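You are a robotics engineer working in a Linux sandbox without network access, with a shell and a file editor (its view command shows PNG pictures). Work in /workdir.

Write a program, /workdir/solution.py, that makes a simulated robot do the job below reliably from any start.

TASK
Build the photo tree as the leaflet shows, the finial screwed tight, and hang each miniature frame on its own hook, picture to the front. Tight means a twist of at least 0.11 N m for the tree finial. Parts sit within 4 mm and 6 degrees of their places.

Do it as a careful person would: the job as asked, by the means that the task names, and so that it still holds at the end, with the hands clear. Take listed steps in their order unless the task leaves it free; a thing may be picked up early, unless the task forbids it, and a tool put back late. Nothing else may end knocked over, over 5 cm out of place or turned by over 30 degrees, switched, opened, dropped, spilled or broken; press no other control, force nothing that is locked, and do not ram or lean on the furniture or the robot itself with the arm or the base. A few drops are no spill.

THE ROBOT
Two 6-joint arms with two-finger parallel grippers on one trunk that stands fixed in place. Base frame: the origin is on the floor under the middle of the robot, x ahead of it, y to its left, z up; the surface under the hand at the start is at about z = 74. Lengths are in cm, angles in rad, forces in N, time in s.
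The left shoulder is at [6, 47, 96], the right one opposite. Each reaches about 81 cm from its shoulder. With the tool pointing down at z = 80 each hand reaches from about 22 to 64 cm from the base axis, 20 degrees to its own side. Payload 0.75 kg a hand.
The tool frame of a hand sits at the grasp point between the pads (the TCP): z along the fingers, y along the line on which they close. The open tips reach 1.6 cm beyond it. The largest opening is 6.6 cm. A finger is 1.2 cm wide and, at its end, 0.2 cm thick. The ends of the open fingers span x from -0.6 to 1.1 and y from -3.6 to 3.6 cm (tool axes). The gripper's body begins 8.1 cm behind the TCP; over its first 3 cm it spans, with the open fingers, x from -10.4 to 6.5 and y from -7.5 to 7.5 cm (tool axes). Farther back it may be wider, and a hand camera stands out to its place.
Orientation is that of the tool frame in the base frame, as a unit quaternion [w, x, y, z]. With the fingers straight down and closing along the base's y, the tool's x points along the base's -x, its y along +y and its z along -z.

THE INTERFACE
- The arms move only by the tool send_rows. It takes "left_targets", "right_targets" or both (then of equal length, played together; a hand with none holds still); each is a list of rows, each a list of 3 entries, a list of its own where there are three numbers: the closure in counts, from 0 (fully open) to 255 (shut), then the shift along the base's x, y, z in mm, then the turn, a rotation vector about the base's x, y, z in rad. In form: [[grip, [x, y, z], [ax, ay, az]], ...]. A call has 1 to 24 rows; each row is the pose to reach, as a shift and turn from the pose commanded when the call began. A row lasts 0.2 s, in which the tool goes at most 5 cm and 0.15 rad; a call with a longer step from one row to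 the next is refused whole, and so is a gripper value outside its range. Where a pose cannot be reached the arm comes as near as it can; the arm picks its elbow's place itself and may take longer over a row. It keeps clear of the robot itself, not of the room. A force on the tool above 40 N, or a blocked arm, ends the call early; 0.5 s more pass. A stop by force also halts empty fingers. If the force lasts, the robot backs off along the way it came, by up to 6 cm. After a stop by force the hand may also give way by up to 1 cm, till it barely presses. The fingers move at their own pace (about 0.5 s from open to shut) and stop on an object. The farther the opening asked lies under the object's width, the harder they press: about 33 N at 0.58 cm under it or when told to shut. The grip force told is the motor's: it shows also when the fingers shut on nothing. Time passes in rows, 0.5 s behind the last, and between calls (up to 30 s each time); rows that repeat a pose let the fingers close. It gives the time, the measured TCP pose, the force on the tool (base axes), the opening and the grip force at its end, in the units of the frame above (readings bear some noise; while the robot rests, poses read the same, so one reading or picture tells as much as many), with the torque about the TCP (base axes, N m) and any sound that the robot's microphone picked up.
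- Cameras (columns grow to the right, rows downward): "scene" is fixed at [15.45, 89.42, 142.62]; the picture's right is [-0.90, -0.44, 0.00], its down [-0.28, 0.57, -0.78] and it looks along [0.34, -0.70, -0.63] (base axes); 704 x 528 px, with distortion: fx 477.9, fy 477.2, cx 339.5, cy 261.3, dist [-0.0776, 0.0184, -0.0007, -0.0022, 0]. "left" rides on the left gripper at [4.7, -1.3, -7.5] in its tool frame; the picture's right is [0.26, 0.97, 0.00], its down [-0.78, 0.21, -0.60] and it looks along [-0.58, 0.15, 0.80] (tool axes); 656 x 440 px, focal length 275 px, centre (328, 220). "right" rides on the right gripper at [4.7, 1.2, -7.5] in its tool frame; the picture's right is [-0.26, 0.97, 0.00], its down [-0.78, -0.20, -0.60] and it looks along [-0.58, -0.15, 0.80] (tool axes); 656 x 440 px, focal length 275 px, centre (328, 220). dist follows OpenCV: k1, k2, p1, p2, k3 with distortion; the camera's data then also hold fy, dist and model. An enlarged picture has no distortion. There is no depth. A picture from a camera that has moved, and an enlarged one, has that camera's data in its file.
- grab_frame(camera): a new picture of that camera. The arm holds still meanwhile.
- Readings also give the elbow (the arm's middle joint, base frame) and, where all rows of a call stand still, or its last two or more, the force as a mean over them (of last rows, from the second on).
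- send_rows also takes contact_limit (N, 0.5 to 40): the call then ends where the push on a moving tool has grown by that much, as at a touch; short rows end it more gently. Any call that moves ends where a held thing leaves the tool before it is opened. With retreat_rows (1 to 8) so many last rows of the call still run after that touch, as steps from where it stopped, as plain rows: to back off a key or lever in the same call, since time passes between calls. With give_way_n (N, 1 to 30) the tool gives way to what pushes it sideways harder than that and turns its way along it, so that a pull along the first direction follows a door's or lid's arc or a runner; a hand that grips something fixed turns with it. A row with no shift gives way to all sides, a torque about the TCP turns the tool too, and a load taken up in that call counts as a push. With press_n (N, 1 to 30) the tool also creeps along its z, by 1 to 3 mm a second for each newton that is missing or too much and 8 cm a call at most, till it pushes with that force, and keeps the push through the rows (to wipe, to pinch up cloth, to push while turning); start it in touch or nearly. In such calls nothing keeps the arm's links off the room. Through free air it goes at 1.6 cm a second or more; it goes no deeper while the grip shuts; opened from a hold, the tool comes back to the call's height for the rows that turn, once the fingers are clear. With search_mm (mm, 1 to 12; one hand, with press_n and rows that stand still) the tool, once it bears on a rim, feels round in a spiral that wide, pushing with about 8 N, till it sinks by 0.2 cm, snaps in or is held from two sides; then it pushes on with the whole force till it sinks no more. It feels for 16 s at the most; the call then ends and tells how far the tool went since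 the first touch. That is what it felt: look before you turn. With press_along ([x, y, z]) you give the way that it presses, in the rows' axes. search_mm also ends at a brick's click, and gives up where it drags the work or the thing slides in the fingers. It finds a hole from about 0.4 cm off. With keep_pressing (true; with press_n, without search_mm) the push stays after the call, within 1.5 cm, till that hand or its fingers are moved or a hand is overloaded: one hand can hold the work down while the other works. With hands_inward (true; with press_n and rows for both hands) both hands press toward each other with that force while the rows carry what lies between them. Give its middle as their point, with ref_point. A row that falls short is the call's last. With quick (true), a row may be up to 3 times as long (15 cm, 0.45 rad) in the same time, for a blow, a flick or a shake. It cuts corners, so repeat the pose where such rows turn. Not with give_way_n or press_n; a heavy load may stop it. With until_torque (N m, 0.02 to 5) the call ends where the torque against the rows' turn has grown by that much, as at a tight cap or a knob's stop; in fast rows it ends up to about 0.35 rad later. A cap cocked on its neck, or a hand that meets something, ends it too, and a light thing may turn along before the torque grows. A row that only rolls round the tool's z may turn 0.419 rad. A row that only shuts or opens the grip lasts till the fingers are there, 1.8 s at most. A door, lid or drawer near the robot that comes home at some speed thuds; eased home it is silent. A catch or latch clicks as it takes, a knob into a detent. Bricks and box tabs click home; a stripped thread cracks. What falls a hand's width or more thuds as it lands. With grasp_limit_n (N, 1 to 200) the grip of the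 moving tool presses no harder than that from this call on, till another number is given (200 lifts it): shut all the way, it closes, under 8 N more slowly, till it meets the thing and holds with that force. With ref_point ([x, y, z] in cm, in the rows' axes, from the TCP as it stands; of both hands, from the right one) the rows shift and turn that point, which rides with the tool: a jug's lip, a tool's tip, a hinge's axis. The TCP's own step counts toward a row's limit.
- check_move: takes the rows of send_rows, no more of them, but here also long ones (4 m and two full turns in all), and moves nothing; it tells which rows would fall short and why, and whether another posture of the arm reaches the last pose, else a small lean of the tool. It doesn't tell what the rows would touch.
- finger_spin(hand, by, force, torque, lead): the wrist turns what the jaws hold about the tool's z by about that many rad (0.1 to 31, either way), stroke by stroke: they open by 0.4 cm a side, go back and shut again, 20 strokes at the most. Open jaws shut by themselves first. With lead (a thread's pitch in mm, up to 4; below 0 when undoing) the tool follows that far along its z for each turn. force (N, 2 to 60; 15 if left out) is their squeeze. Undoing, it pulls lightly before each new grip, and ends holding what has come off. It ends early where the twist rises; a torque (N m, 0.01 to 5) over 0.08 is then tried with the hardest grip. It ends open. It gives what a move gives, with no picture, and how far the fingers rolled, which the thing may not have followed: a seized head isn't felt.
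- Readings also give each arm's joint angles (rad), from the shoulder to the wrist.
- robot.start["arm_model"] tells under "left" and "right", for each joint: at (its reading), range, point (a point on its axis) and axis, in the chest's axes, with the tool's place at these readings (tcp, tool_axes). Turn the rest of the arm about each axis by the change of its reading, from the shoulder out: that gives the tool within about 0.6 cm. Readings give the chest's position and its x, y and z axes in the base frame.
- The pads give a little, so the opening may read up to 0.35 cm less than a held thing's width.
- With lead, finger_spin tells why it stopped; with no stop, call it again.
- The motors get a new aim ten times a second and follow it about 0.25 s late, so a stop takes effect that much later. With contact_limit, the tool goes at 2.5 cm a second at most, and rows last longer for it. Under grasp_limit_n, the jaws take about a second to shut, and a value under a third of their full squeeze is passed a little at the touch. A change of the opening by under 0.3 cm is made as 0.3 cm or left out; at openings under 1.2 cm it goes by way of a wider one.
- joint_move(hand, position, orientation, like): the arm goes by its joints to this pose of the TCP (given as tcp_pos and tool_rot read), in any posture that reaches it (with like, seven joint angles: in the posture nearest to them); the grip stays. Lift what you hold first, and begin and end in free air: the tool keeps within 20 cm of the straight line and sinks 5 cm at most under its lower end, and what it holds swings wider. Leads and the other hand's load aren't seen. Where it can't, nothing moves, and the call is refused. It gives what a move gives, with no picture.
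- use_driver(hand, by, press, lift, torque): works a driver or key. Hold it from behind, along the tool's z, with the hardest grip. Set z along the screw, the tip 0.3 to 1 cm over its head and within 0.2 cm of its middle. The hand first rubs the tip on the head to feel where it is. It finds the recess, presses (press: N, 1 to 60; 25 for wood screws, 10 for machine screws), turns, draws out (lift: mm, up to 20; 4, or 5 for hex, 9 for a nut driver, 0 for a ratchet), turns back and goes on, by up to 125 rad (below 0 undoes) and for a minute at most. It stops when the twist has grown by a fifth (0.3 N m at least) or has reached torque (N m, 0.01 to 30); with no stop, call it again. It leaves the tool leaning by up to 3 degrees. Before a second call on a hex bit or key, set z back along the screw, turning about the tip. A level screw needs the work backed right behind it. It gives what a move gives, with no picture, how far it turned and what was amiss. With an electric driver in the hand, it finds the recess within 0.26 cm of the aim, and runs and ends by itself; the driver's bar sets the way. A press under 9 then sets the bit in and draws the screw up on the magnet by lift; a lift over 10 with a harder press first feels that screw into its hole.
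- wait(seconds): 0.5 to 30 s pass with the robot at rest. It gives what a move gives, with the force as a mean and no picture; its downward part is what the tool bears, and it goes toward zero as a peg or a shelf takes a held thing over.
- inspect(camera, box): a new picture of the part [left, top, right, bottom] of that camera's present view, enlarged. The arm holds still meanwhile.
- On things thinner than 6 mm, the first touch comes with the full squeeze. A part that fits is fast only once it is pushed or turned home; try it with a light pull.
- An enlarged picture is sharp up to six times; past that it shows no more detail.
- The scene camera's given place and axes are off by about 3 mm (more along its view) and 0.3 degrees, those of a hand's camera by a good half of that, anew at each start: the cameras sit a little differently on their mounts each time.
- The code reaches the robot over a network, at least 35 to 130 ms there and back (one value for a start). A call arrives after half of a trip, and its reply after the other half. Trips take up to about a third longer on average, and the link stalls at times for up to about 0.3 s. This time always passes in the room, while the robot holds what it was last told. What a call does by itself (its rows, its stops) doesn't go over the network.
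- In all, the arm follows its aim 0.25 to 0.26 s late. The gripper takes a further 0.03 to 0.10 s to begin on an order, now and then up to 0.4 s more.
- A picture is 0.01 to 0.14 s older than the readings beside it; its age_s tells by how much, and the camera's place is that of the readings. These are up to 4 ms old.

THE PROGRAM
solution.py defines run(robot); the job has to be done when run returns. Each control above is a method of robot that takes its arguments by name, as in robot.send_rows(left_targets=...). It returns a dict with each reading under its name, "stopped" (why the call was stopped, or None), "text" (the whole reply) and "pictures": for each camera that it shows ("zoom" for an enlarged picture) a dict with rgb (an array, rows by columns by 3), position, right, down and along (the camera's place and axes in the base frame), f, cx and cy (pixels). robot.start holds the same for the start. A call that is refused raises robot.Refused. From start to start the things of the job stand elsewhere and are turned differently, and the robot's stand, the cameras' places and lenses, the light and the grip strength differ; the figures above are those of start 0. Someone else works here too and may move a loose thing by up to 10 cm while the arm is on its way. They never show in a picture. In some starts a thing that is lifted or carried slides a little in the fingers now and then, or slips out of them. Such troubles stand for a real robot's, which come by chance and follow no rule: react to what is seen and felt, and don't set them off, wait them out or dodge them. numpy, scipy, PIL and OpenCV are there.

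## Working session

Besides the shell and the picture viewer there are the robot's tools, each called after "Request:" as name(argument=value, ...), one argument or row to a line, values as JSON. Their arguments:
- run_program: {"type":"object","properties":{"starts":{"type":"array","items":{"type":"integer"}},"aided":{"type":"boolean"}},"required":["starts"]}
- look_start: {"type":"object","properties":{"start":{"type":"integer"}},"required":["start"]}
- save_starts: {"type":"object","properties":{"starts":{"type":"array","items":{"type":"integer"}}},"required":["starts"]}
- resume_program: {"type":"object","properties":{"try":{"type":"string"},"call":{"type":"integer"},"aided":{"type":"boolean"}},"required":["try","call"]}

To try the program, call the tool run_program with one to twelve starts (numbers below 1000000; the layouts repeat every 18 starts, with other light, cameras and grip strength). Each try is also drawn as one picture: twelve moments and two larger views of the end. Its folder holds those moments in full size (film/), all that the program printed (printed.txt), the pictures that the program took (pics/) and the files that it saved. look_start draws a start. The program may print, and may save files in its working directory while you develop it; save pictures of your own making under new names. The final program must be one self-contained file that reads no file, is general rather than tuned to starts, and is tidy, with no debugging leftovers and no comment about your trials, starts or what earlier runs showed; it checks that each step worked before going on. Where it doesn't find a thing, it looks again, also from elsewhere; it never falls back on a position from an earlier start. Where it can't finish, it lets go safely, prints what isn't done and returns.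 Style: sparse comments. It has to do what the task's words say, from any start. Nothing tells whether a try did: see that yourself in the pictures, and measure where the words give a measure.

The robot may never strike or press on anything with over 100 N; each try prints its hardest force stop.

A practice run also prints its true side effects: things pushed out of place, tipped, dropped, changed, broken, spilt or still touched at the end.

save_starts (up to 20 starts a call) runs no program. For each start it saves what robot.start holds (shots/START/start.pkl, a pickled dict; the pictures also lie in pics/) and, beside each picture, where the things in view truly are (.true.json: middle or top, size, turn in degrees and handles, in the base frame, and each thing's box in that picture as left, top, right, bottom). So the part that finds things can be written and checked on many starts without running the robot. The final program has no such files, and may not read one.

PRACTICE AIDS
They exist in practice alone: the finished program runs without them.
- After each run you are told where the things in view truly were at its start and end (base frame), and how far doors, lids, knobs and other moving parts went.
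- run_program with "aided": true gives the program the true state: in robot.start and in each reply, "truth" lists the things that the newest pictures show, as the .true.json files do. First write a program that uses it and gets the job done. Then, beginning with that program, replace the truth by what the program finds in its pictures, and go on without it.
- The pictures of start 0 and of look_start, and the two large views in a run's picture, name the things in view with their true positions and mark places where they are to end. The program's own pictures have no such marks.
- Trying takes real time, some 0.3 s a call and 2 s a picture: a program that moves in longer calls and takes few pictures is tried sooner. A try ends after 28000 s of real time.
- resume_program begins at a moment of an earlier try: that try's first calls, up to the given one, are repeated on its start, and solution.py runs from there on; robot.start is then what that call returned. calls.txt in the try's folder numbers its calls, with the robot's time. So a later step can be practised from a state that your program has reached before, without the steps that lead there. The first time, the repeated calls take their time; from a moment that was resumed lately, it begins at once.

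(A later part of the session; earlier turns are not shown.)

```bash
cd /workdir; ls; ls src dev runs; wc -l src/*.py; cat src/a_geom.py src/b_models.py src/c_parts.py
```

```text
dev
pics
runs
shots
solution.py
src
start0
dev:
b_models_old.py
calib_an.py
common.py
e1.py
e2.py
e3.py
e4.py
fake.py
kin0.py
lib0.py
make.py
mont.py
parts0.py
pnp.py
replay.py
servo_an.py
vis0.py
viz.py
world4.pkl
x_servo.py
z_debug.py

runs:
002_start1
003_start1
004_start4
005_start4
007_start22
007_start4
008_start4
009_start4
010_start10
010_start4

src:
a_geom.py
b_models.py
c_parts.py
d_state.py
e_vision.py
f_arm.py
g_site.py
h_plan.py
i_find.py
j_job.py
  120 src/a_geom.py
  105 src/b_models.py
   93 src/c_parts.py
   76 src/d_state.py
  169 src/e_vision.py
  237 src/f_arm.py
  154 src/g_site.py
  143 src/h_plan.py
   49 src/i_find.py
  171 src/j_job.py
 1317 total
"""Builds the photo tree with two soft arms, guided by fitting part models to camera edges."""
import itertools
from functools import cached_property, lru_cache

import cv2
import numpy as np
from scipy.linalg import block_diag
from scipy.sparse.csgraph import dijkstra
from scipy.spatial import ConvexHull
from scipy.spatial.distance import cdist
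from scipy.spatial.transform import Rotation

# Lengths are in cm. Poses are 4x4 matrices. A part's own axes: x right, y back, z up.
TABLE = 74.0
X, Y, Z = np.eye(3)
DEG = np.pi / 180
RANDOM = np.random.default_rng(0)


class Trouble(Exception):
    """A step did not work."""


class Stopped(Trouble):
    """The robot ended a move early."""


class Missing(Trouble):
    """A thing is not where it was thought to be."""


# ---------------------------------------------------------------- geometry

def rot(v):
    return cv2.Rodrigues(np.asarray(v, float))[0]


def rotvec(R):
    return Rotation.from_matrix(R[:3, :3]).as_rotvec()


def pose(p=(0, 0, 0), R=None):
    T = np.eye(4)
    T[:3, 3] = p
    if R is not None:
        T[:3, :3] = R[:3, :3]
    return T


def shift(x=0.0, y=0.0, z=0.0):
    return pose((x, y, z))


def turn(axis, degrees):
    return pose(R=rot(np.asarray(axis) * degrees * DEG))


def inv(T):
    return pose(-T[:3, :3].T @ T[:3, 3], T[:3, :3].T)


def apply(T, P):
    return np.asarray(P, float) @ T[:3, :3].T + T[:3, 3]


def norm(v):
    return np.linalg.norm(v, axis=-1)


def unit(v):
    return v / (norm(v)[..., None] + 1e-12)


def gap(A, B):
    """Shift and turn, in base axes, that lead from pose B to pose A."""
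    return np.r_[A[:3, 3] - B[:3, 3], rotvec(A[:3, :3] @ B[:3, :3].T)]


def nudged(T, d):
    return pose(T[:3, 3] + d[:3], rot(d[3:]) @ T[:3, :3])


def skew(v):
    return np.array([[0, -v[2], v[1]], [v[2], 0, -v[0]], [-v[1], v[0], 0]])


def adjoint(T):
    A = np.zeros((6, 6))
    A[:3, :3] = A[3:, 3:] = T[:3, :3]
    A[:3, 3:] = skew(T[:3, 3]) @ T[:3, :3]
    return A


def yaw_of(T):
    return np.arctan2(T[1, 0], T[0, 0]) / DEG


def tilt_of(T):
    return np.arccos(np.clip(T[2, 2], -1, 1)) / DEG


def wrap(degrees, period=360.0):
    return (degrees + period / 2) % period - period / 2


def levelled(T):
    return pose(T[:3, 3]) @ turn(Z, yaw_of(T))


def pointing(p, z, y=None):
    """A pose at p whose z axis runs along z, and whose y axis is as near to y as it can be."""
    z = unit(np.asarray(z, float))
    x = unit(np.cross(np.eye(3)[abs(z).argmin()] if y is None else y, z))
    return pose(p, np.c_[x, np.cross(z, x), z])


def grid(*axes):
    return np.array(list(itertools.product(*axes)), float)


# ---------------------------------------------------------------- shapes

class Solid:
    """A convex piece. Edges of faces whose normal is in `seams` are joints, not outlines."""

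    def __init__(self, points, stuff, seams=(), creases=True, drawn=True):
        hull = ConvexHull(points)
        self.points, self.stuff = hull.points[hull.vertices], stuff
        self.triangles = hull.points[hull.simplices]
        self.planes = hull.equations[np.unique(hull.equations.round(4), axis=0, return_index=True)[1]]
        self.edges = []
        normals = hull.equations[:, :3]
        for i, k in itertools.product(range(len(normals) if drawn else 0), range(3)):
            j = hull.neighbors[i, k]
            bend = normals[i] @ normals[j]
            if j > i and bend < 0.9999 and all(max(normals[i] @ s, normals[j] @ s) < 0.999 for s in seams):
                a, b = hull.points[np.delete(hull.simplices[i], k)]
                self.edges.append(np.r_[a, b, normals[i], normals[j], creases and bend < 0.85])

    def surface(self, spacing):
        out = []
        for corners in self.triangles:
            n = int(norm(corners - np.roll(corners, 1, 0)).max() / spacing) + 1
            ij = np.array(np.triu_indices(n + 1)).T
            out.append(np.c_[ij[:, 0], ij[:, 1] - ij[:, 0], n - ij[:, 1]] / n @ corners)
        P = np.vstack([self.points] + out)
        return P[np.unique(np.floor(P / spacing), axis=0, return_index=True)[1]]


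def box(size, centre, stuff, **kw):
    return Solid(grid(*[(-0.5, 0.5)] * 3) * size + centre, stuff, **kw)


def rod(a, b, ra, rb, stuff, n=12, ends=(False, False), **kw):
    a, b = np.array(a, float), np.array(b, float)
    axis = unit(b - a)
    u = unit(np.cross(axis, Y if abs(axis[1]) < 0.9 else X))
    t = (np.arange(n) + 0.5) * 2 * np.pi / n
    ring = np.outer(np.cos(t), u) + np.outer(np.sin(t), np.cross(axis, u))
    seams = [s for s, shown in zip((-axis, axis), ends) if not shown]
    return Solid(np.vstack([a + ra * ring, b + rb * ring]), stuff, seams, **kw)


def wire(points, radius, stuff):
    return [rod(a, b, radius, radius, stuff) for a, b in zip(points, points[1:])]


def drum(z0, z1, r0, r1, stuff, n=32, ends=(True, True), **kw):
    return rod(Z * z0, Z * z1, r0, r1, stuff, n, ends, **kw)


def outline(corners, normal):
    """Edges drawn on a face, such as the rim of a hole."""
    corners = np.array(corners, float)
    return [np.r_[a, b, normal, normal, 1] for a, b in zip(corners, np.roll(corners, -1, 0))]


def rectangle(w, d, centre, normal=Z):
    u, v = (X, Y) if abs(normal[2]) else (X, Z)
    corners = [centre + u * i * w / 2 + v * j * d / 2 for i, j in ((1, 1), (-1, 1), (-1, -1), (1, -1))]
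    return outline(corners, normal)


class Model:
    def __init__(self, solids, marks=(), spacing=0.5):
        self.solids, self.spacing = solids, spacing
        E = np.array([e for s in solids for e in s.edges] + list(marks)).reshape(-1, 13)
        self.stuff = np.array([s.stuff for s in solids for _ in s.edges] + [""] * len(marks))
        self.a, self.b, self.n1, self.n2, self.crease = E[:, :3], E[:, 3:6], E[:, 6:9], E[:, 9:12], E[:, 12] > 0
        self.points = np.vstack([s.points for s in solids])
        self.low, self.high = self.points.min(0), self.points.max(0)
        self.centre = (self.low + self.high) / 2
        self.radius = norm(self.points - self.centre).max()
        self.planes = np.vstack([s.planes for s in solids])
        self.first = np.cumsum([0] + [len(s.planes) for s in solids[:-1]])

    @cached_property
    def cloud(self):
        return np.vstack([s.surface(self.spacing) for s in self.solids])

    def hides(self, eye, P, grow=0.0, skin=0.03):
        """Which points lie behind or in the model, as seen from the eye (all in the model's axes)."""
        ray = unit(P - eye)
        near = norm(np.cross(self.centre - eye, ray)) < self.radius + 2 * grow
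        hidden = np.zeros(len(P), bool)
        if near.any():
            N = self.planes[:, :3]
            start = N @ eye + self.planes[:, 3] - grow + 0.012
            rate = ray[near] @ N.T
            t = -start / np.where(abs(rate) < 1e-9, 1e-9, rate)
            enter = np.maximum.reduceat(np.where(rate <= -1e-9, t, 0), self.first, 1)
            leave = np.minimum.reduceat(np.where(rate > -1e-9, t, 1e9), self.first, 1)
            reach = norm(P[near] - eye)[:, None] - skin
            hidden[near] = (enter < np.minimum(leave, reach)).any(1)
        return hidden

    def depth(self, P):
        """Roughly how far points lie outside the model (negative inside)."""
        return np.maximum.reduceat(P @ self.planes[:, :3].T + self.planes[:, 3], self.first, 1).min(1)

    def clearance(self, P, limit):
        near = ((P > self.low - limit) & (P < self.high + limit)).all(1)
        return min(limit, self.depth(P[near]).min()) if near.any() else limit


# ---------------------------------------------------------------- the kit and the hands

KNOTS = {"long": ((4.11, 0.82), (11.23, 2.38), (14.0, 2.6)),
         "middle": ((3.08, 0.8), (7.76, 2.38), (9.5, 2.6)),
         "short": ((2.09, 0.73), (4.24, 2.38), (5.0, 2.6))}
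TRUNK_TOP, HUB_TOP, FOOT_TOP, BOARD_TOP, BAIL_TOP = 6.3, 1.2, 2.0, 0.6, 7.85
SLOT_Y = -4.2
TRUNK_SPOTS = {"lower trunk": (9.5, 3.5), "upper trunk": (9.5, 10.5), "threaded trunk": (9.5, -3.5)}
SEATS = {"long": (-10, 0), "middle": (-4, 4), "short": (2, 8.5)}
HOLDERS = grid((1.05, 9.57), (-8.33, 0, 8.33))[:, ::-1]
PLATE_SPOT = (0, -7.5)
# From the leaflet: each frame's branch and side (-1 is left, seen from the front).
HOOKS = {"red": ("long", -1), "blue": ("long", 1), "green": ("middle", -1), "yellow": ("middle", 1),
         "white": ("short", -1), "purple": ("short", 1)}


def tenon(z0, z1):
    square = grid((-1, 1), (-1, 1))
    rings = ((0.45, z0), (0.45, z1 - 0.2), (0.31, z1))
    return Solid(np.vstack([np.c_[square * r, np.full(4, z)] for r, z in rings]), "brass")


def trunk_model(threaded):
    wood = [drum(0, 2.0, 1.094, 1.093, "bark", ends=(True, False)),
            drum(2.0, 3.9, 1.093, 0.978, "bark", ends=(False, False)),
            drum(3.9, TRUNK_TOP, 0.978, 1.086, "bark", ends=(False, True))]
    stud = [tenon(TRUNK_TOP, 7.47), drum(7.47, 8.47, 0.29, 0.29, "steel", 16, (False, True))]
    return Model(wood + (stud if threaded else [tenon(TRUNK_TOP, 9.1)]), rectangle(0.98, 0.98, 0 * Z, -Z))


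def branch_model(knots):
    solids = [box((2.19, 2.19, HUB_TOP), Z * HUB_TOP / 2, "iron")]
    for side in (-1, 1):
        x, z = side * knots[-1][0], knots[-1][1]
        solids += wire([(side * 0.9, 0, 0.6)] + [(side * a, 0, b) for a, b in knots], 0.345, "iron")
        solids += wire([(x, 0, z), (x, -2.2, z), (x, -2.6, z + 0.5)], 0.19, "brass")
    return Model(solids, rectangle(0.98, 0.98, Z * HUB_TOP) + rectangle(0.98, 0.98, 0 * Z, -Z))


def frame_model(colour):
    bail = [(-0.8, 0, 5.8), (-1.0, 0, 6.87), (0, 0, BAIL_TOP), (1.0, 0, 6.87), (0.8, 0, 5.8)]
    return Model([box((5.2, 0.94, 5.8), Z * 2.9, colour)] + wire(bail, 0.12, "brass"),
                 rectangle(4.05, 4.65, np.array([0, -0.47, 2.9]), -Y))


def board_model(depth, blocks):
    solids = [box(size, (x, y, BOARD_TOP + size[2] / 2), "wood") for size, (x, y) in blocks]
    return Model([box((25, depth, BOARD_TOP), Z * BOARD_TOP / 2, "wood")] + solids, spacing=0.7)


FOOT = Model([drum(0, 1.86, 6.99, 6.99, "marble", 72, (True, False)),
              drum(1.86, FOOT_TOP, 6.99, 6.85, "marble", 72, (False, True), creases=False), tenon(FOOT_TOP, 3.6)],
             rectangle(6.12, 0.48, np.array([0, SLOT_Y, FOOT_TOP])))
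FINIAL = Model([drum(0, 1.11, 0.8, 0.8, "brass", ends=(True, False)),
                drum(1.11, 1.49, 0.8, 1.29, "brass", ends=(False, False)), drum(1.49, 2.54, 1.29, 1.29, "brass"),
                drum(2.54, 3.0, 1.29, 0.7, "brass", ends=(False, True))], spacing=0.3)
PLATE = Model([box((6.0, 0.36, 2.8), Z * 1.4, "brass")])
PLAIN_TRUNK, THREADED_TRUNK = trunk_model(False), trunk_model(True)
BRANCHES = {name: branch_model(knots) for name, knots in KNOTS.items()}
FRAMES = {colour: frame_model(colour) for colour in HOOKS}
BRANCH_BOARD = board_model(31, [((1.55, 1.55, 1.2), at) for at in SEATS.values()])
FRAME_BOARD = board_model(24, [((6.4, 2.2, 0.97), at) for at in HOLDERS] + [((7.2, 1.6, 0.8), PLATE_SPOT)])

FINGER = np.array([[.81, 0, 1.65], [-.17, 0, 1.62], [.81, .19, 1.65], [-.17, .19, 1.62],
                   [2.3, .52, -4], [-2.6, .67, -5], [1.92, 2.72, -4], [-2.6, 3.0, -5]])
KNUCKLE = np.array([[x, y, z] for y in (0.6, 2.9) for x, z in (
    (2.0, -3.9), (2.7, -4.3), (3.0, -5.0), (2.8, -5.7), (2.0, -8.1), (-3.6, -8.1), (-3.0, -4.6))])
PINCH = np.array([0.32, 0.0, 1.15])
OPEN = 6.59
PALM = [box((7.0, 15.0, 3.0), (0, 0, -9.6), "hand", drawn=False),
        box((8.0, 9.0, 8.0), (0, 0, -14.5), "hand", drawn=False),
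        box((8.4, 5.2, 6.0), (-6.2, 0, -11.1), "hand", drawn=False)]


@lru_cache(maxsize=None)
def finger_model(opening):
    return Model([Solid((shape + Y * opening / 2) * (1, side, 1), "hand", creases=False, drawn=shape is FINGER)
                  for side in (-1, 1) for shape in (FINGER, KNUCKLE)], spacing=0.8)


@lru_cache(maxsize=None)
def palm_model(side):
    return Model(PALM + [box((3.6, 3.6, 4.0), (4.7, -1.25 * side, -9.6), "hand", drawn=False)], spacing=1.2)


LINK = Model([drum(-4, 36, 4.5, 4.5, "hand", 8, drawn=False)])
PLATFORM = Model([box((45, 126, 23), (-5.2, 0, 71.5), "hand", drawn=False)])
TABLE_TOP = Model([box((122, 74, 2), (0, 37, -1), "table", seams=(Y, -Z))])
# The space behind the frame board, where the leaflet leans, from the middle of the table's front edge.
LEAFLET = Model([Solid(np.array([(x, y, z) for x in (-6, 61) for y, z in ((39, 0), (74, 0), (50, 28), (74, 28))]),
                       "paper", drawn=False)])
```

```bash
cd /workdir; cat src/d_state.py src/e_vision.py src/f_arm.py
```

```text
# ---------------------------------------------------------------- what is known, and how well

class Belief:
    """One Kalman filter over the poses of all things and the hidden errors of arms and cameras."""

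    def __init__(self):
        self.nodes, self.cov = [], np.zeros((0, 0))

    def add(self, node, sigma):
        self.nodes.append(node)
        self.cov = block_diag(self.cov, np.diag(np.square(sigma)))
        return slice(len(self.cov) - len(sigma), len(self.cov))

    def root(self):
        power, axes = np.linalg.eigh(self.cov)
        return axes * np.sqrt(np.maximum(power, 0))

    def nudge(self, d):
        for node in self.nodes:
            node.nudge(d[node.at])

    def fade(self, at, keep, sigma):
        self.cov[at] *= keep
        self.cov[:, at] *= keep
        self.cov[at, at] += np.diag(np.square(sigma))


def spread(across, up, lean, spin):
    return np.array([across, across, up, lean * DEG, lean * DEG, spin * DEG])


class Thing:
    """A part or a camera. Its pose is kept relative to what carries it."""

    def __init__(self, belief, name, model, parent, local, sigma):
        self.belief, self.name, self.model, self.parent, self.local = belief, name, model, parent, local
        self.at = belief.add(self, sigma)

    @property
    def T(self):
        return self.parent.T @ self.local if self.parent else self.local

    def axes(self):
        return adjoint(pose(self.T[:3, 3], self.parent.T if self.parent else None))

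    def jacobian(self):
        """The twist about the base's origin that a change of the filter's state gives to this thing."""
        J = self.parent.jacobian() if self.parent else np.zeros((6, len(self.belief.cov)))
        J[:, self.at] += self.axes()
        return J

    def nudge(self, d):
        self.local = nudged(self.local, d)

    def put(self, parent, local, sigma):
        self.parent, self.local = parent, local
        self.belief.fade(self.at, 0, sigma)

    def loosen(self, sigma):
        self.belief.fade(self.at, 1, sigma)

    def pass_to(self, parent, sigma):
        """Change the carrier, keeping the pose and what is known of it."""
        J = self.jacobian() - (parent.jacobian() if parent else 0)
        self.parent, self.local = parent, inv(parent.T) @ self.T if parent else self.T
        F = np.eye(J.shape[1])
        F[self.at] = np.linalg.solve(self.axes(), J)
        self.belief.cov = F @ self.belief.cov @ F.T
        self.loosen(sigma)

    def doubt(self, other, point):
        """Standard deviation, in the worst direction, of one of its points relative to another thing."""
        J = np.c_[np.eye(3), -skew(apply(self.T, point))] @ (self.jacobian() - other.jacobian())
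        return np.sqrt(np.linalg.eigvalsh(J @ self.belief.cov @ J.T)[-1])


# ---------------------------------------------------------------- fitting models to pictures

OPPONENT = np.array([[1 / 3, 1 / 3, 1 / 3], [0.8, -0.8, 0], [0.4, 0.4, -0.8]], np.float32)


class Picture:
    def __init__(self, shot, eye, blockers):
        self.rgb, self.eye, self.f, self.blockers = shot["rgb"], eye, shot["f"], blockers
        self.middle = np.array([shot["cx"], shot["cy"]]) - 0.5
        self.size = np.array(self.rgb.shape[1::-1])
        self.T = eye.T
        smooth = cv2.GaussianBlur(self.rgb.astype(np.float32), (0, 0), 0.8) @ OPPONENT.T
        grain = np.median(norm(smooth[::3, 2::3] - smooth[::3, :-2:3])) / 2
        self.image = smooth / max(grain, 0.3)

    def project(self, P):
        Q = (P - self.T[:3, 3]) @ self.T[:3, :3]
        z = np.maximum(Q[..., 2], 1e-3)
        return Q[..., :2] / z[..., None] * self.f + self.middle, z

    def rays(self, pixels):
        pixels = np.asarray(pixels, float)
        return np.concatenate([(pixels - self.middle) / self.f, np.ones_like(pixels[..., :1])], -1) @ self.T[:3, :3].T

    def shows(self, P, things=()):
        u, z = self.project(P)
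        seen = (z > 2) & (u > 4).all(1) & (u < self.size - 5).all(1)
        for model, T, grow in self.blockers + [(t.model, t.T, 0.0) for t in things]:
            if seen.any():
                seen[seen] = ~model.hides(apply(inv(T), self.T[:3, 3]), apply(inv(T), P[seen]), grow)
        return seen

    @lru_cache(maxsize=8)
    def edge_maps(self, shrink):
        """Edge strength by direction, eight of them, on a shrunk and softened picture."""
        image = cv2.resize(self.image, None, fx=1 / shrink, fy=1 / shrink, interpolation=cv2.INTER_AREA)
        gx, gy = (cv2.Sobel(image, cv2.CV_32F, *d) / 8 for d in ((1, 0), (0, 1)))
        maps = []
        for angle in np.arange(8) * np.pi / 8:
            c, s = np.cos(angle), np.sin(angle)
            g = np.maximum(norm(gx * c + gy * s) - 2 * norm(gy * c - gx * s), 0).astype(np.float32)
            g = cv2.dilate(g * g / (g * g + 16), np.ones((3, 3)))
            maps.append(np.pad(cv2.GaussianBlur(g, (0, 0), 1.2), 1))
        return np.array(maps)

    def edge_score(self, pixels, normals, shrink):
        maps = self.edge_maps(shrink)
        way = np.round(np.arctan2(normals[..., 1], normals[..., 0]) * 8 / np.pi).astype(int) % 8
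        u = np.clip((pixels + 0.5) / shrink + 1, 0, np.array(maps.shape[:0:-1]) - 1).astype(int)
        return maps[way, u[..., 1], u[..., 0]]


class Sight:
    """Points along the edges of one thing that a picture should show."""

    def __init__(self, picture, thing, things, step=5):
        self.picture, self.thing, model, T = picture, thing, thing.model, thing.T
        eye = apply(inv(T), picture.T[:3, 3])
        front1, front2 = (((eye - model.a) * n).sum(1) > 0 for n in (model.n1, model.n2))
        k = np.flatnonzero((front1 != front2) | (front1 & front2 & model.crease))
        along = model.b[k] - model.a[k]
        middle = model.a[k] + along / 2 - eye
        length = np.minimum(norm(np.cross(along, unit(middle))) * picture.f / norm(middle), 4000) + 1e-6
        at = np.arange(step / 2, length.sum(), step)
        i = np.searchsorted(np.cumsum(length), at)
        P = model.b[k[i]] - along[i] * ((np.cumsum(length)[i] - at) / length[i])[:, None]
        seen = picture.shows(apply(T, P), things)
        self.P, self.edge = P[seen], k[i][seen]
        self.rim = (front1 != front2)[self.edge]
        self.u, self.z = picture.project(apply(T, self.P))
        self.tangent = unit(picture.project(apply(T, self.P + 0.01 * unit(along[i][seen])))[0] - self.u)
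        self.normal = self.tangent[:, ::-1] * (1, -1)
        self.match = np.zeros(len(self.P))

    def slopes(self, directions):
        """How far the points move along these picture directions, per twist of the thing about its origin."""
        picture, T = self.picture, self.thing.T
        W = apply(T, self.P)
        u, z = picture.project(W)
        g = np.c_[directions * picture.f, -((u - picture.middle) * directions).sum(1)] / z[:, None]
        g = g @ picture.T[:3, :3].T
        return np.c_[g, np.cross(W - T[:3, 3], g)]

    def chain(self):
        return adjoint(pose(-self.thing.T[:3, 3])) @ (self.thing.jacobian() - self.picture.eye.jacobian())

    def probe(self, reach):
        """Candidate edges on the normal through each point."""
        steps = np.arange(-reach - 2, reach + 3)
        profile = 0
        for slide in (-2, 0, 2):
            at = ((self.u + slide * self.tangent)[:, None] + steps[:, None] * self.normal[:, None]).astype(np.float32)
            profile += cv2.remap(self.picture.image, at, None, cv2.INTER_LINEAR, borderMode=cv2.BORDER_REPLICATE) / 3
        g = norm(profile[:, 2:] - profile[:, :-2]) / 2
        before, here, after = g[:, :-2], g[:, 1:-1], g[:, 2:]
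        self.strength = np.where((here >= before) & (here > after) & (here > 1.2), here ** 2 / (here ** 2 + 9), 0)
        self.offset = steps[2:-2] + np.clip((before - after) / np.minimum(2 * (before + after) - 4 * here, -1e-6), -.5, .5)

    def evidence(self, width):
        """Information on the thing's twist, capped by what the model's own errors allow."""
        u = self.picture.project(apply(self.thing.T, self.P))[0]
        miss = self.offset - ((u - self.u) * self.normal).sum(1)[:, None]
        weight = self.strength * np.exp(-0.5 * (miss / width) ** 2)
        best = np.arange(len(u)), weight.argmax(1)
        self.match, J = weight[best], self.slopes(self.normal)
        weighted = J.T * self.match / (2 * max(width, 1.0) ** 2)
        A, g = weighted @ J, weighted @ miss[best]
        centre = apply(self.thing.T, self.P.mean(0))
        ray = centre - self.picture.T[:3, 3]
        move = adjoint(pose(centre - self.thing.T[:3, 3]))
        floor = move @ block_diag(np.eye(3) * 0.01 ** 2 + np.outer(ray, ray) * 0.005 ** 2, np.eye(3) * 0.003 ** 2) @ move.T
        cap = np.linalg.inv(np.eye(6) + A @ floor)
        return cap @ A, cap @ g


def sights_of(picture, targets, things, step=5):
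    picture.T = picture.eye.T
    return [s for s in (Sight(picture, t, things, step) for t in targets) if len(s.P) >= 6]


def lock_on(picture, sights, root):
    """Coarse alignment: the draw from the present doubt that lays the most model edges on picture edges."""
    motion = np.concatenate([np.stack([s.slopes(np.tile(d, (len(s.P), 1))) for d in np.eye(2)], 1) @ (s.chain() @ root)
                             for s in sights])
    pick = RANDOM.permutation(len(motion))[:400]
    motion, u, normal = motion[pick], *(np.vstack([getattr(s, a) for s in sights])[pick] for a in ("u", "normal"))
    _, size, modes = np.linalg.svd(motion.reshape(2 * len(pick), -1) / np.sqrt(len(pick)), full_matrices=False)
    n = min(int((size > 1.5).sum()), 8)
    if not n:
        return np.zeros(len(root)), 3 * size[0] + 2
    flat = (motion @ modes[:n].T).reshape(-1, n).T
    shrink = int(np.clip(size[0] / 7, 1, 5))
    draws = RANDOM.normal(size=(4000, n)) * 1.2
    draws[0] = 0
    for jitter in (5, 3.5, 2.5, 1.5, 1, 0):
        score = picture.edge_score(u + (draws @ flat).reshape(len(draws), -1, 2), normal, shrink).mean(1)
        best = draws[np.argsort(0.003 * (draws ** 2).sum(1) - score)[:30]]
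        noise = RANDOM.normal(size=(800, n)) * np.minimum(jitter * shrink / size[:n], 0.8)
        draws = np.vstack([best, best[RANDOM.integers(30, size=800)] + noise])
    return best[0] @ modes[:n], 4.0 * shrink + 2


def fit(belief, picture, targets, things, least=0.3):
    """Update the belief from one picture. Returns how well each target's edges were found, from 0 to 1."""
    sights = sights_of(picture, targets, things)
    if not sights:
        return {}
    root = belief.root()
    y, reach = lock_on(picture, sights, root)
    belief.nudge(root @ y)
    for reach in (reach, max(reach / 2, 4), 4, 3):
        sights = sights_of(picture, targets, things)
        for s in sights:
            s.probe(int(reach) + 1)
        chains = [s.chain() @ root for s in sights]
        for width in np.maximum(reach * np.array([0.5, 0.35, 0.25]), 1.0):
            H, pull = np.eye(len(y)), -y
            for s, chain in zip(sights, chains):
                A, g = s.evidence(width)
                if s.match.mean() > least or reach > 3:
                    H += chain.T @ A @ chain
                    pull = pull + chain.T @ g
            d = np.linalg.solve(H, pull)
            belief.nudge(root @ d)
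            picture.T, y = picture.eye.T, y + d
    belief.cov = root @ np.linalg.solve(H, root.T)
    return {s.thing: s for s in sights}


# ---------------------------------------------------------------- the arms

UPPER, ELBOW_OFFSET, FORE, WRIST = 30.0, 5.955, 30.0, 19.97
LOW = np.array([-1.6, -1.7, 0.42, -2.95, 0.25, -2.95])
HIGH = np.array([2.2, 1.15, 2.95, 2.95, 2.12, 2.95])
LEVER = np.array([45.0, 50.0, 35.0, 12.0, 20.0, 8.0])
DOWN = np.diag([-1.0, 1, -1, 1])
COUNTS = ((0, 0.99, 1.9, 3.51, 4.99, OPEN), (255, 215, 180, 120, 60, 0))


def about_y(a):
    c, s = np.cos(a), np.sin(a)
    return np.array([[c, 0, s], [0, 1, 0], [-s, 0, c]])


def about_z(a):
    c, s = np.cos(a), np.sin(a)
    return np.array([[c, -s, 0], [s, c, 0], [0, 0, 1]])


def facing(yaw, pitch):
    """Fingers down, then leaned by `pitch` degrees toward the heading `yaw`."""
    return turn(Z, yaw) @ turn(Y, -pitch) @ DOWN


class Linkage:
    """The nominal kinematics of one arm."""

    def __init__(self, side):
        self.side, self.shoulder = side, np.array([6.0, 47.0 * side, 96.0])

    def chain(self, q):
        """The tool's pose, and a point and the direction of each joint's axis."""
        R1 = about_z(-self.side * q[0])
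        R3 = R1 @ about_y(q[1] + q[2])
        R4 = R3 @ about_z(-self.side * q[3])
        R6 = R4 @ about_y(q[4]) @ about_z(-self.side * q[5])
        elbow = self.shoulder + R1 @ about_y(q[1]) @ (ELBOW_OFFSET, 0, UPPER)
        wrist = elbow + FORE * R3[:, 2]
        points = np.array([self.shoulder, self.shoulder, elbow, wrist, wrist, wrist])
        axes = np.array([-self.side * Z, R1[:, 1], R1[:, 1], -self.side * R3[:, 2], R4[:, 1], -self.side * R6[:, 2]])
        return pose(wrist + WRIST * R6[:, 2], R6), points, axes

    def angles(self, T):
        """The postures, elbow up and wrist bent forward, that give these tool poses; NaN out of reach."""
        x, y, h = np.moveaxis(T[..., :3, 3] - WRIST * T[..., :3, 2] - self.shoulder, -1, 0)
        r, upper = np.hypot(x, y), np.hypot(UPPER, ELBOW_OFFSET)
        cos = (r * r + h * h - upper ** 2 - FORE ** 2) / (2 * upper * FORE)
        bend = np.arccos(np.where(abs(cos) < 1, cos, np.nan))
        heading, lead = np.arctan2(y, x), np.arctan2(ELBOW_OFFSET, UPPER)
        lift = np.arctan2(r, h) - np.arctan2(FORE * np.sin(bend), upper + FORE * cos)
        c, s, cp, sp = np.cos(heading), np.sin(heading), np.cos(lift + bend), np.sin(lift + bend)
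        forearm = np.stack([np.stack(v, -1) for v in ((c * cp, s * cp, -sp), (-s, c, 0 * c), (c * sp, s * sp, cp))], -2)
        M = forearm @ T[..., :3, :3]
        roll, spin = np.arctan2(M[..., 1, 2], M[..., 0, 2]), np.arctan2(M[..., 2, 1], -M[..., 2, 0])
        return np.stack([-self.side * heading, lift - lead, bend + lead, -self.side * roll,
                         np.arccos(np.clip(M[..., 2, 2], -1, 1)), -self.side * spin], -1)

    def strain(self, T):
        """A cost for working in these tool poses: it grows toward the joints' limits and is infinite beyond."""
        q = self.angles(T)
        room = np.minimum(q - LOW, HIGH - q)
        cost = (np.maximum(1 - room / (0.3, 0.3, 0.5, 0.3, 0.3, 0.3), 0) ** 2).sum(-1) * 2
        return np.where((room > 0).all(-1), cost + 0.1 * abs(q[..., 3]) + 0.1 * abs(q[..., 5]), np.inf)

    def load(self, q):
        """Gravity's torque on each joint, in N m."""
        T, points, axes = self.chain(q)
        centres = np.array([(points[1] + points[2]) / 2, (points[2] + points[3]) / 2, points[3] + 8 * T[:3, 2]])
        weights = np.array([[8, 8, 9], [8, 8, 9], [0, 8, 9], [0, 0, 9], [0, 0, 9], [0, 0, 0]]) / 100
        arm = weights @ centres - weights.sum(1)[:, None] * points
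        return arm[:, 0] * axes[:, 1] - arm[:, 1] * axes[:, 0]

    def balls(self, q):
        """Centres and radii of spheres round the links, the last three round the hand."""
        T, points, _ = self.chain(q)
        t = np.linspace(0, 1, 7)[:, None]
        centres = np.vstack([points[1] + t * (points[2] - points[1]), points[2] + t[1:] * (points[3] - points[2]),
                             apply(T, [(0, 0, -16), (-1.5, 0, -10), (0, 0, -3)])])
        return centres, np.array([7, 5, 4, 4, 4, 5, 6, 6, 5, 4.5, 4.5, 5, 4.5, 5.5, 9.5, 6])


class Arm(Linkage):
    """An arm whose joints stick, sag and read a little wrong. `T` is where its tool truly is."""

    WOBBLE = np.array([2.0, 2.5, 2.5, 4.0, 4.0, 4.0]) / 1000
    NOISE = np.array([0.5, 0.5, 0.6, 0.8, 0.8, 0.8]) / 1000

    def __init__(self, robot, belief, name):
        super().__init__(1 if name == "left" else -1)
        self.robot, self.belief, self.name = robot, belief, name
        # Joint offsets, joint flex under gravity, the shoulder's place, and what changes from move to move.
        sigma = np.r_[np.full(6, 0.03), 0, 0.002, 0.004, 0.01, 0.01, 0, np.full(3, 0.25), self.WOBBLE]
        self.error, self.at = np.zeros(len(sigma)), belief.add(self, sigma)
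        self.slack, self.count, self.held = np.zeros(6), 0, None
        self.read(robot.start)
        mount = inv(self.T) @ camera_pose(robot.start["pictures"][name])
        self.camera = Thing(belief, name, None, self, mount, spread(0.15, 0.15, 0.25, 0.25))
        self.fingers = Thing(belief, "fingers", None, self, np.eye(4), spread(0.02, 0.02, 0.1, 0.1))

    def read(self, reply):
        q = np.delete(reply[self.name + "_joint angles"], 2)
        w, x, y, z = reply[self.name + "_tool_rot"]
        tool = pose(reply[self.name + "_tcp_pos"], Rotation.from_quat([x, y, z, w]).as_matrix())
        T, points, axes = self.chain(q)
        weight = np.r_[np.full(3, 0.03), np.full(3, 0.5)]
        J = np.vstack([np.cross(axes, T[:3, 3] - points).T, axes.T]) * weight[:, None]
        self.q = q + np.linalg.solve(J.T @ J + np.eye(6), J.T @ (gap(tool, T) * weight))
        self.opening, self.reply, self.frames = reply[self.name + "_grip_width"], reply, None

    def true_angles(self, q):
        return q + self.error[:6] + self.error[6:12] * self.load(q) + self.error[15:]

    def true_chain(self, q):
        T, points, axes = self.chain(self.true_angles(q))
        return pose(self.error[12:15]) @ T, points + self.error[12:15], axes

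    @property
    def T(self):
        self.frames = self.frames or self.true_chain(self.q)
        return self.frames[0]

    def outline(self, eye):
        """The models that may hide things from this camera, each with its pose and a margin."""
        T, points, _ = self.true_chain(self.q)
        shapes = [(finger_model(round(self.opening, 1)), T, 0.15)]
        if eye is not self.camera:
            shapes.append((palm_model(self.side), T, 0.0))
            shapes += [(LINK, pointing(a, b - a), 0.0) for a, b in ((points[1], points[2]), (points[2], points[3]))]
        return shapes

    def jacobian(self):
        _, points, axes = self.frames or self.true_chain(self.q)
        screws = np.vstack([np.cross(points, axes).T, axes.T])
        J = np.zeros((6, len(self.belief.cov)))
        J[:, self.at] = np.hstack([screws, screws * self.load(self.q), np.eye(6, 3), screws])
        return J

    def nudge(self, d):
        self.error, self.frames = self.error + d, None

    def posture(self, T):
        """The joint readings at which the tool truly has this pose."""
        angles = self.angles(pose(-self.error[12:15]) @ T)
        if np.isnan(angles).any():
            raise Trouble(f"the {self.name} arm cannot reach there")
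        q = angles
        for _ in range(2):
            q = q + angles - self.true_angles(q)
        return q

    def play(self, q):
        """Per joint: how far it hangs below its aim, and half the width of the band in which it sticks."""
        load = self.load(q)
        return (np.array([0, 2.9, 0, 0, 0, 0]) * load / 1000,
                (np.array([3.5, 4.5, 11, 3, 4.5, 3.5]) + np.array([0, 2.0, 0, 0, 0, 0]) * abs(load)) / 1000)

    def aim(self):
        return self.q - self.play(self.q)[0] + self.slack

    def send(self, aims, **how):
        """One call through these joint aims."""
        before, origin = self.q, self.chain(self.aim())[0]
        steps = [gap(self.chain(a)[0], origin) for a in aims]
        rows = [[int(self.count), (10 * d[:3]).tolist(), d[3:].tolist()] for d in steps]
        self.read(self.robot.send_rows(**{self.name + "_targets": rows}, **how))
        self.slack = aims[-1] + self.play(self.q)[0] - self.q
        self.shaken(norm((self.q - before) * LEVER))
        if self.reply["stopped"]:
            self.slack = np.zeros(6)
            raise Stopped(self.reply["stopped"])

    def drive(self, path, pace=3.0, touching=False, **how):
        """Follow these postures, leading each joint by its play."""
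        aims, q, slack, way, leg = [], self.q, self.slack, np.zeros(6), np.zeros(6)
        for goal in path:
            sag, band = self.play(goal)
            step = np.where(abs(goal - q) * LEVER > 0.012, goal - q, 0)
            now = np.sign(step)
            leg = np.where(now * way < 0, 0, leg) + abs(step)
            way = np.where(now != 0, now, way)
            slack = np.where(now != 0, now * np.maximum(0.85 * band, now * slack), slack)
            if not aims:
                aims.append(q - self.play(q)[0] + slack)
            q = q + step
            aims.append(q - sag + slack)
        while aims:
            rows, last = [], self.aim()
            while aims and len(rows) < 24:
                d = gap(self.chain(aims[0])[0], self.chain(last)[0])
                n = int(max(norm(d[:3]) / pace, norm(d[3:]) / min(0.05 * pace, 0.12), abs(aims[0] - last).max() / 0.15)) + 1
                last = last + (aims[0] - last) / n
                rows.append(last)
                aims = aims[n == 1:]
            self.send(rows, **how)
        if not touching:
            pulled = (way != 0) & (way * (q - self.q) < leg - 0.0007)
            self.slack = np.where(pulled, way * self.play(self.q)[1], self.slack)

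    def line(self, T, pace=1.5, **how):
        """Move the tool straight to this pose."""
        start, d = self.T, gap(T, self.T)
        n = int(max(norm(d[:3]) / pace, norm(d[3:]) / 0.1)) + 1
        path = np.array([self.posture(nudged(start, d * i / n)) for i in range(1, n + 1)])
        if abs(np.diff(np.vstack([self.q, path]), axis=0)).max() > 0.7:
            raise Trouble(f"the {self.name} wrist would have to flip")
        self.drive(path, max(pace, 1.0) * 1.3, **how)

    def settle(self, T, within=0.1, point=PINCH, tries=6):
        """Bring the tool to this pose; `point` is the place on it that matters."""
        for _ in range(tries):
            if norm(apply(T, point) - apply(self.T, point)) < within and norm(gap(T, self.T)[3:]) < 0.2 * within + 0.003:
                return True
            self.line(T)
        return False

    def slack_off(self):
        """Stop pushing: no joint is left aiming beyond its play."""
        band = self.play(self.q)[1]
        self.send([self.aim() - self.slack + np.clip(self.slack, -0.5 * band, 0.5 * band)])

    def jaws(self, opening, **how):
        self.count = round(np.interp(opening, *COUNTS))
        self.send([self.aim()] * 2, **how)

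    def shaken(self, travel):
        keep = np.exp(-travel / 15)
        wobble = slice(self.at.stop - 6, self.at.stop)
        self.error[15:] *= keep
        self.belief.fade(wobble, keep, np.hypot(self.WOBBLE * np.sqrt(1 - keep ** 2), self.NOISE * min(travel * 5, 1)))
        self.frames = None


def camera_pose(shot):
    return pose(shot["position"], Rotation.from_matrix(np.array([shot["right"], shot["down"], shot["along"]]).T).as_matrix())
```

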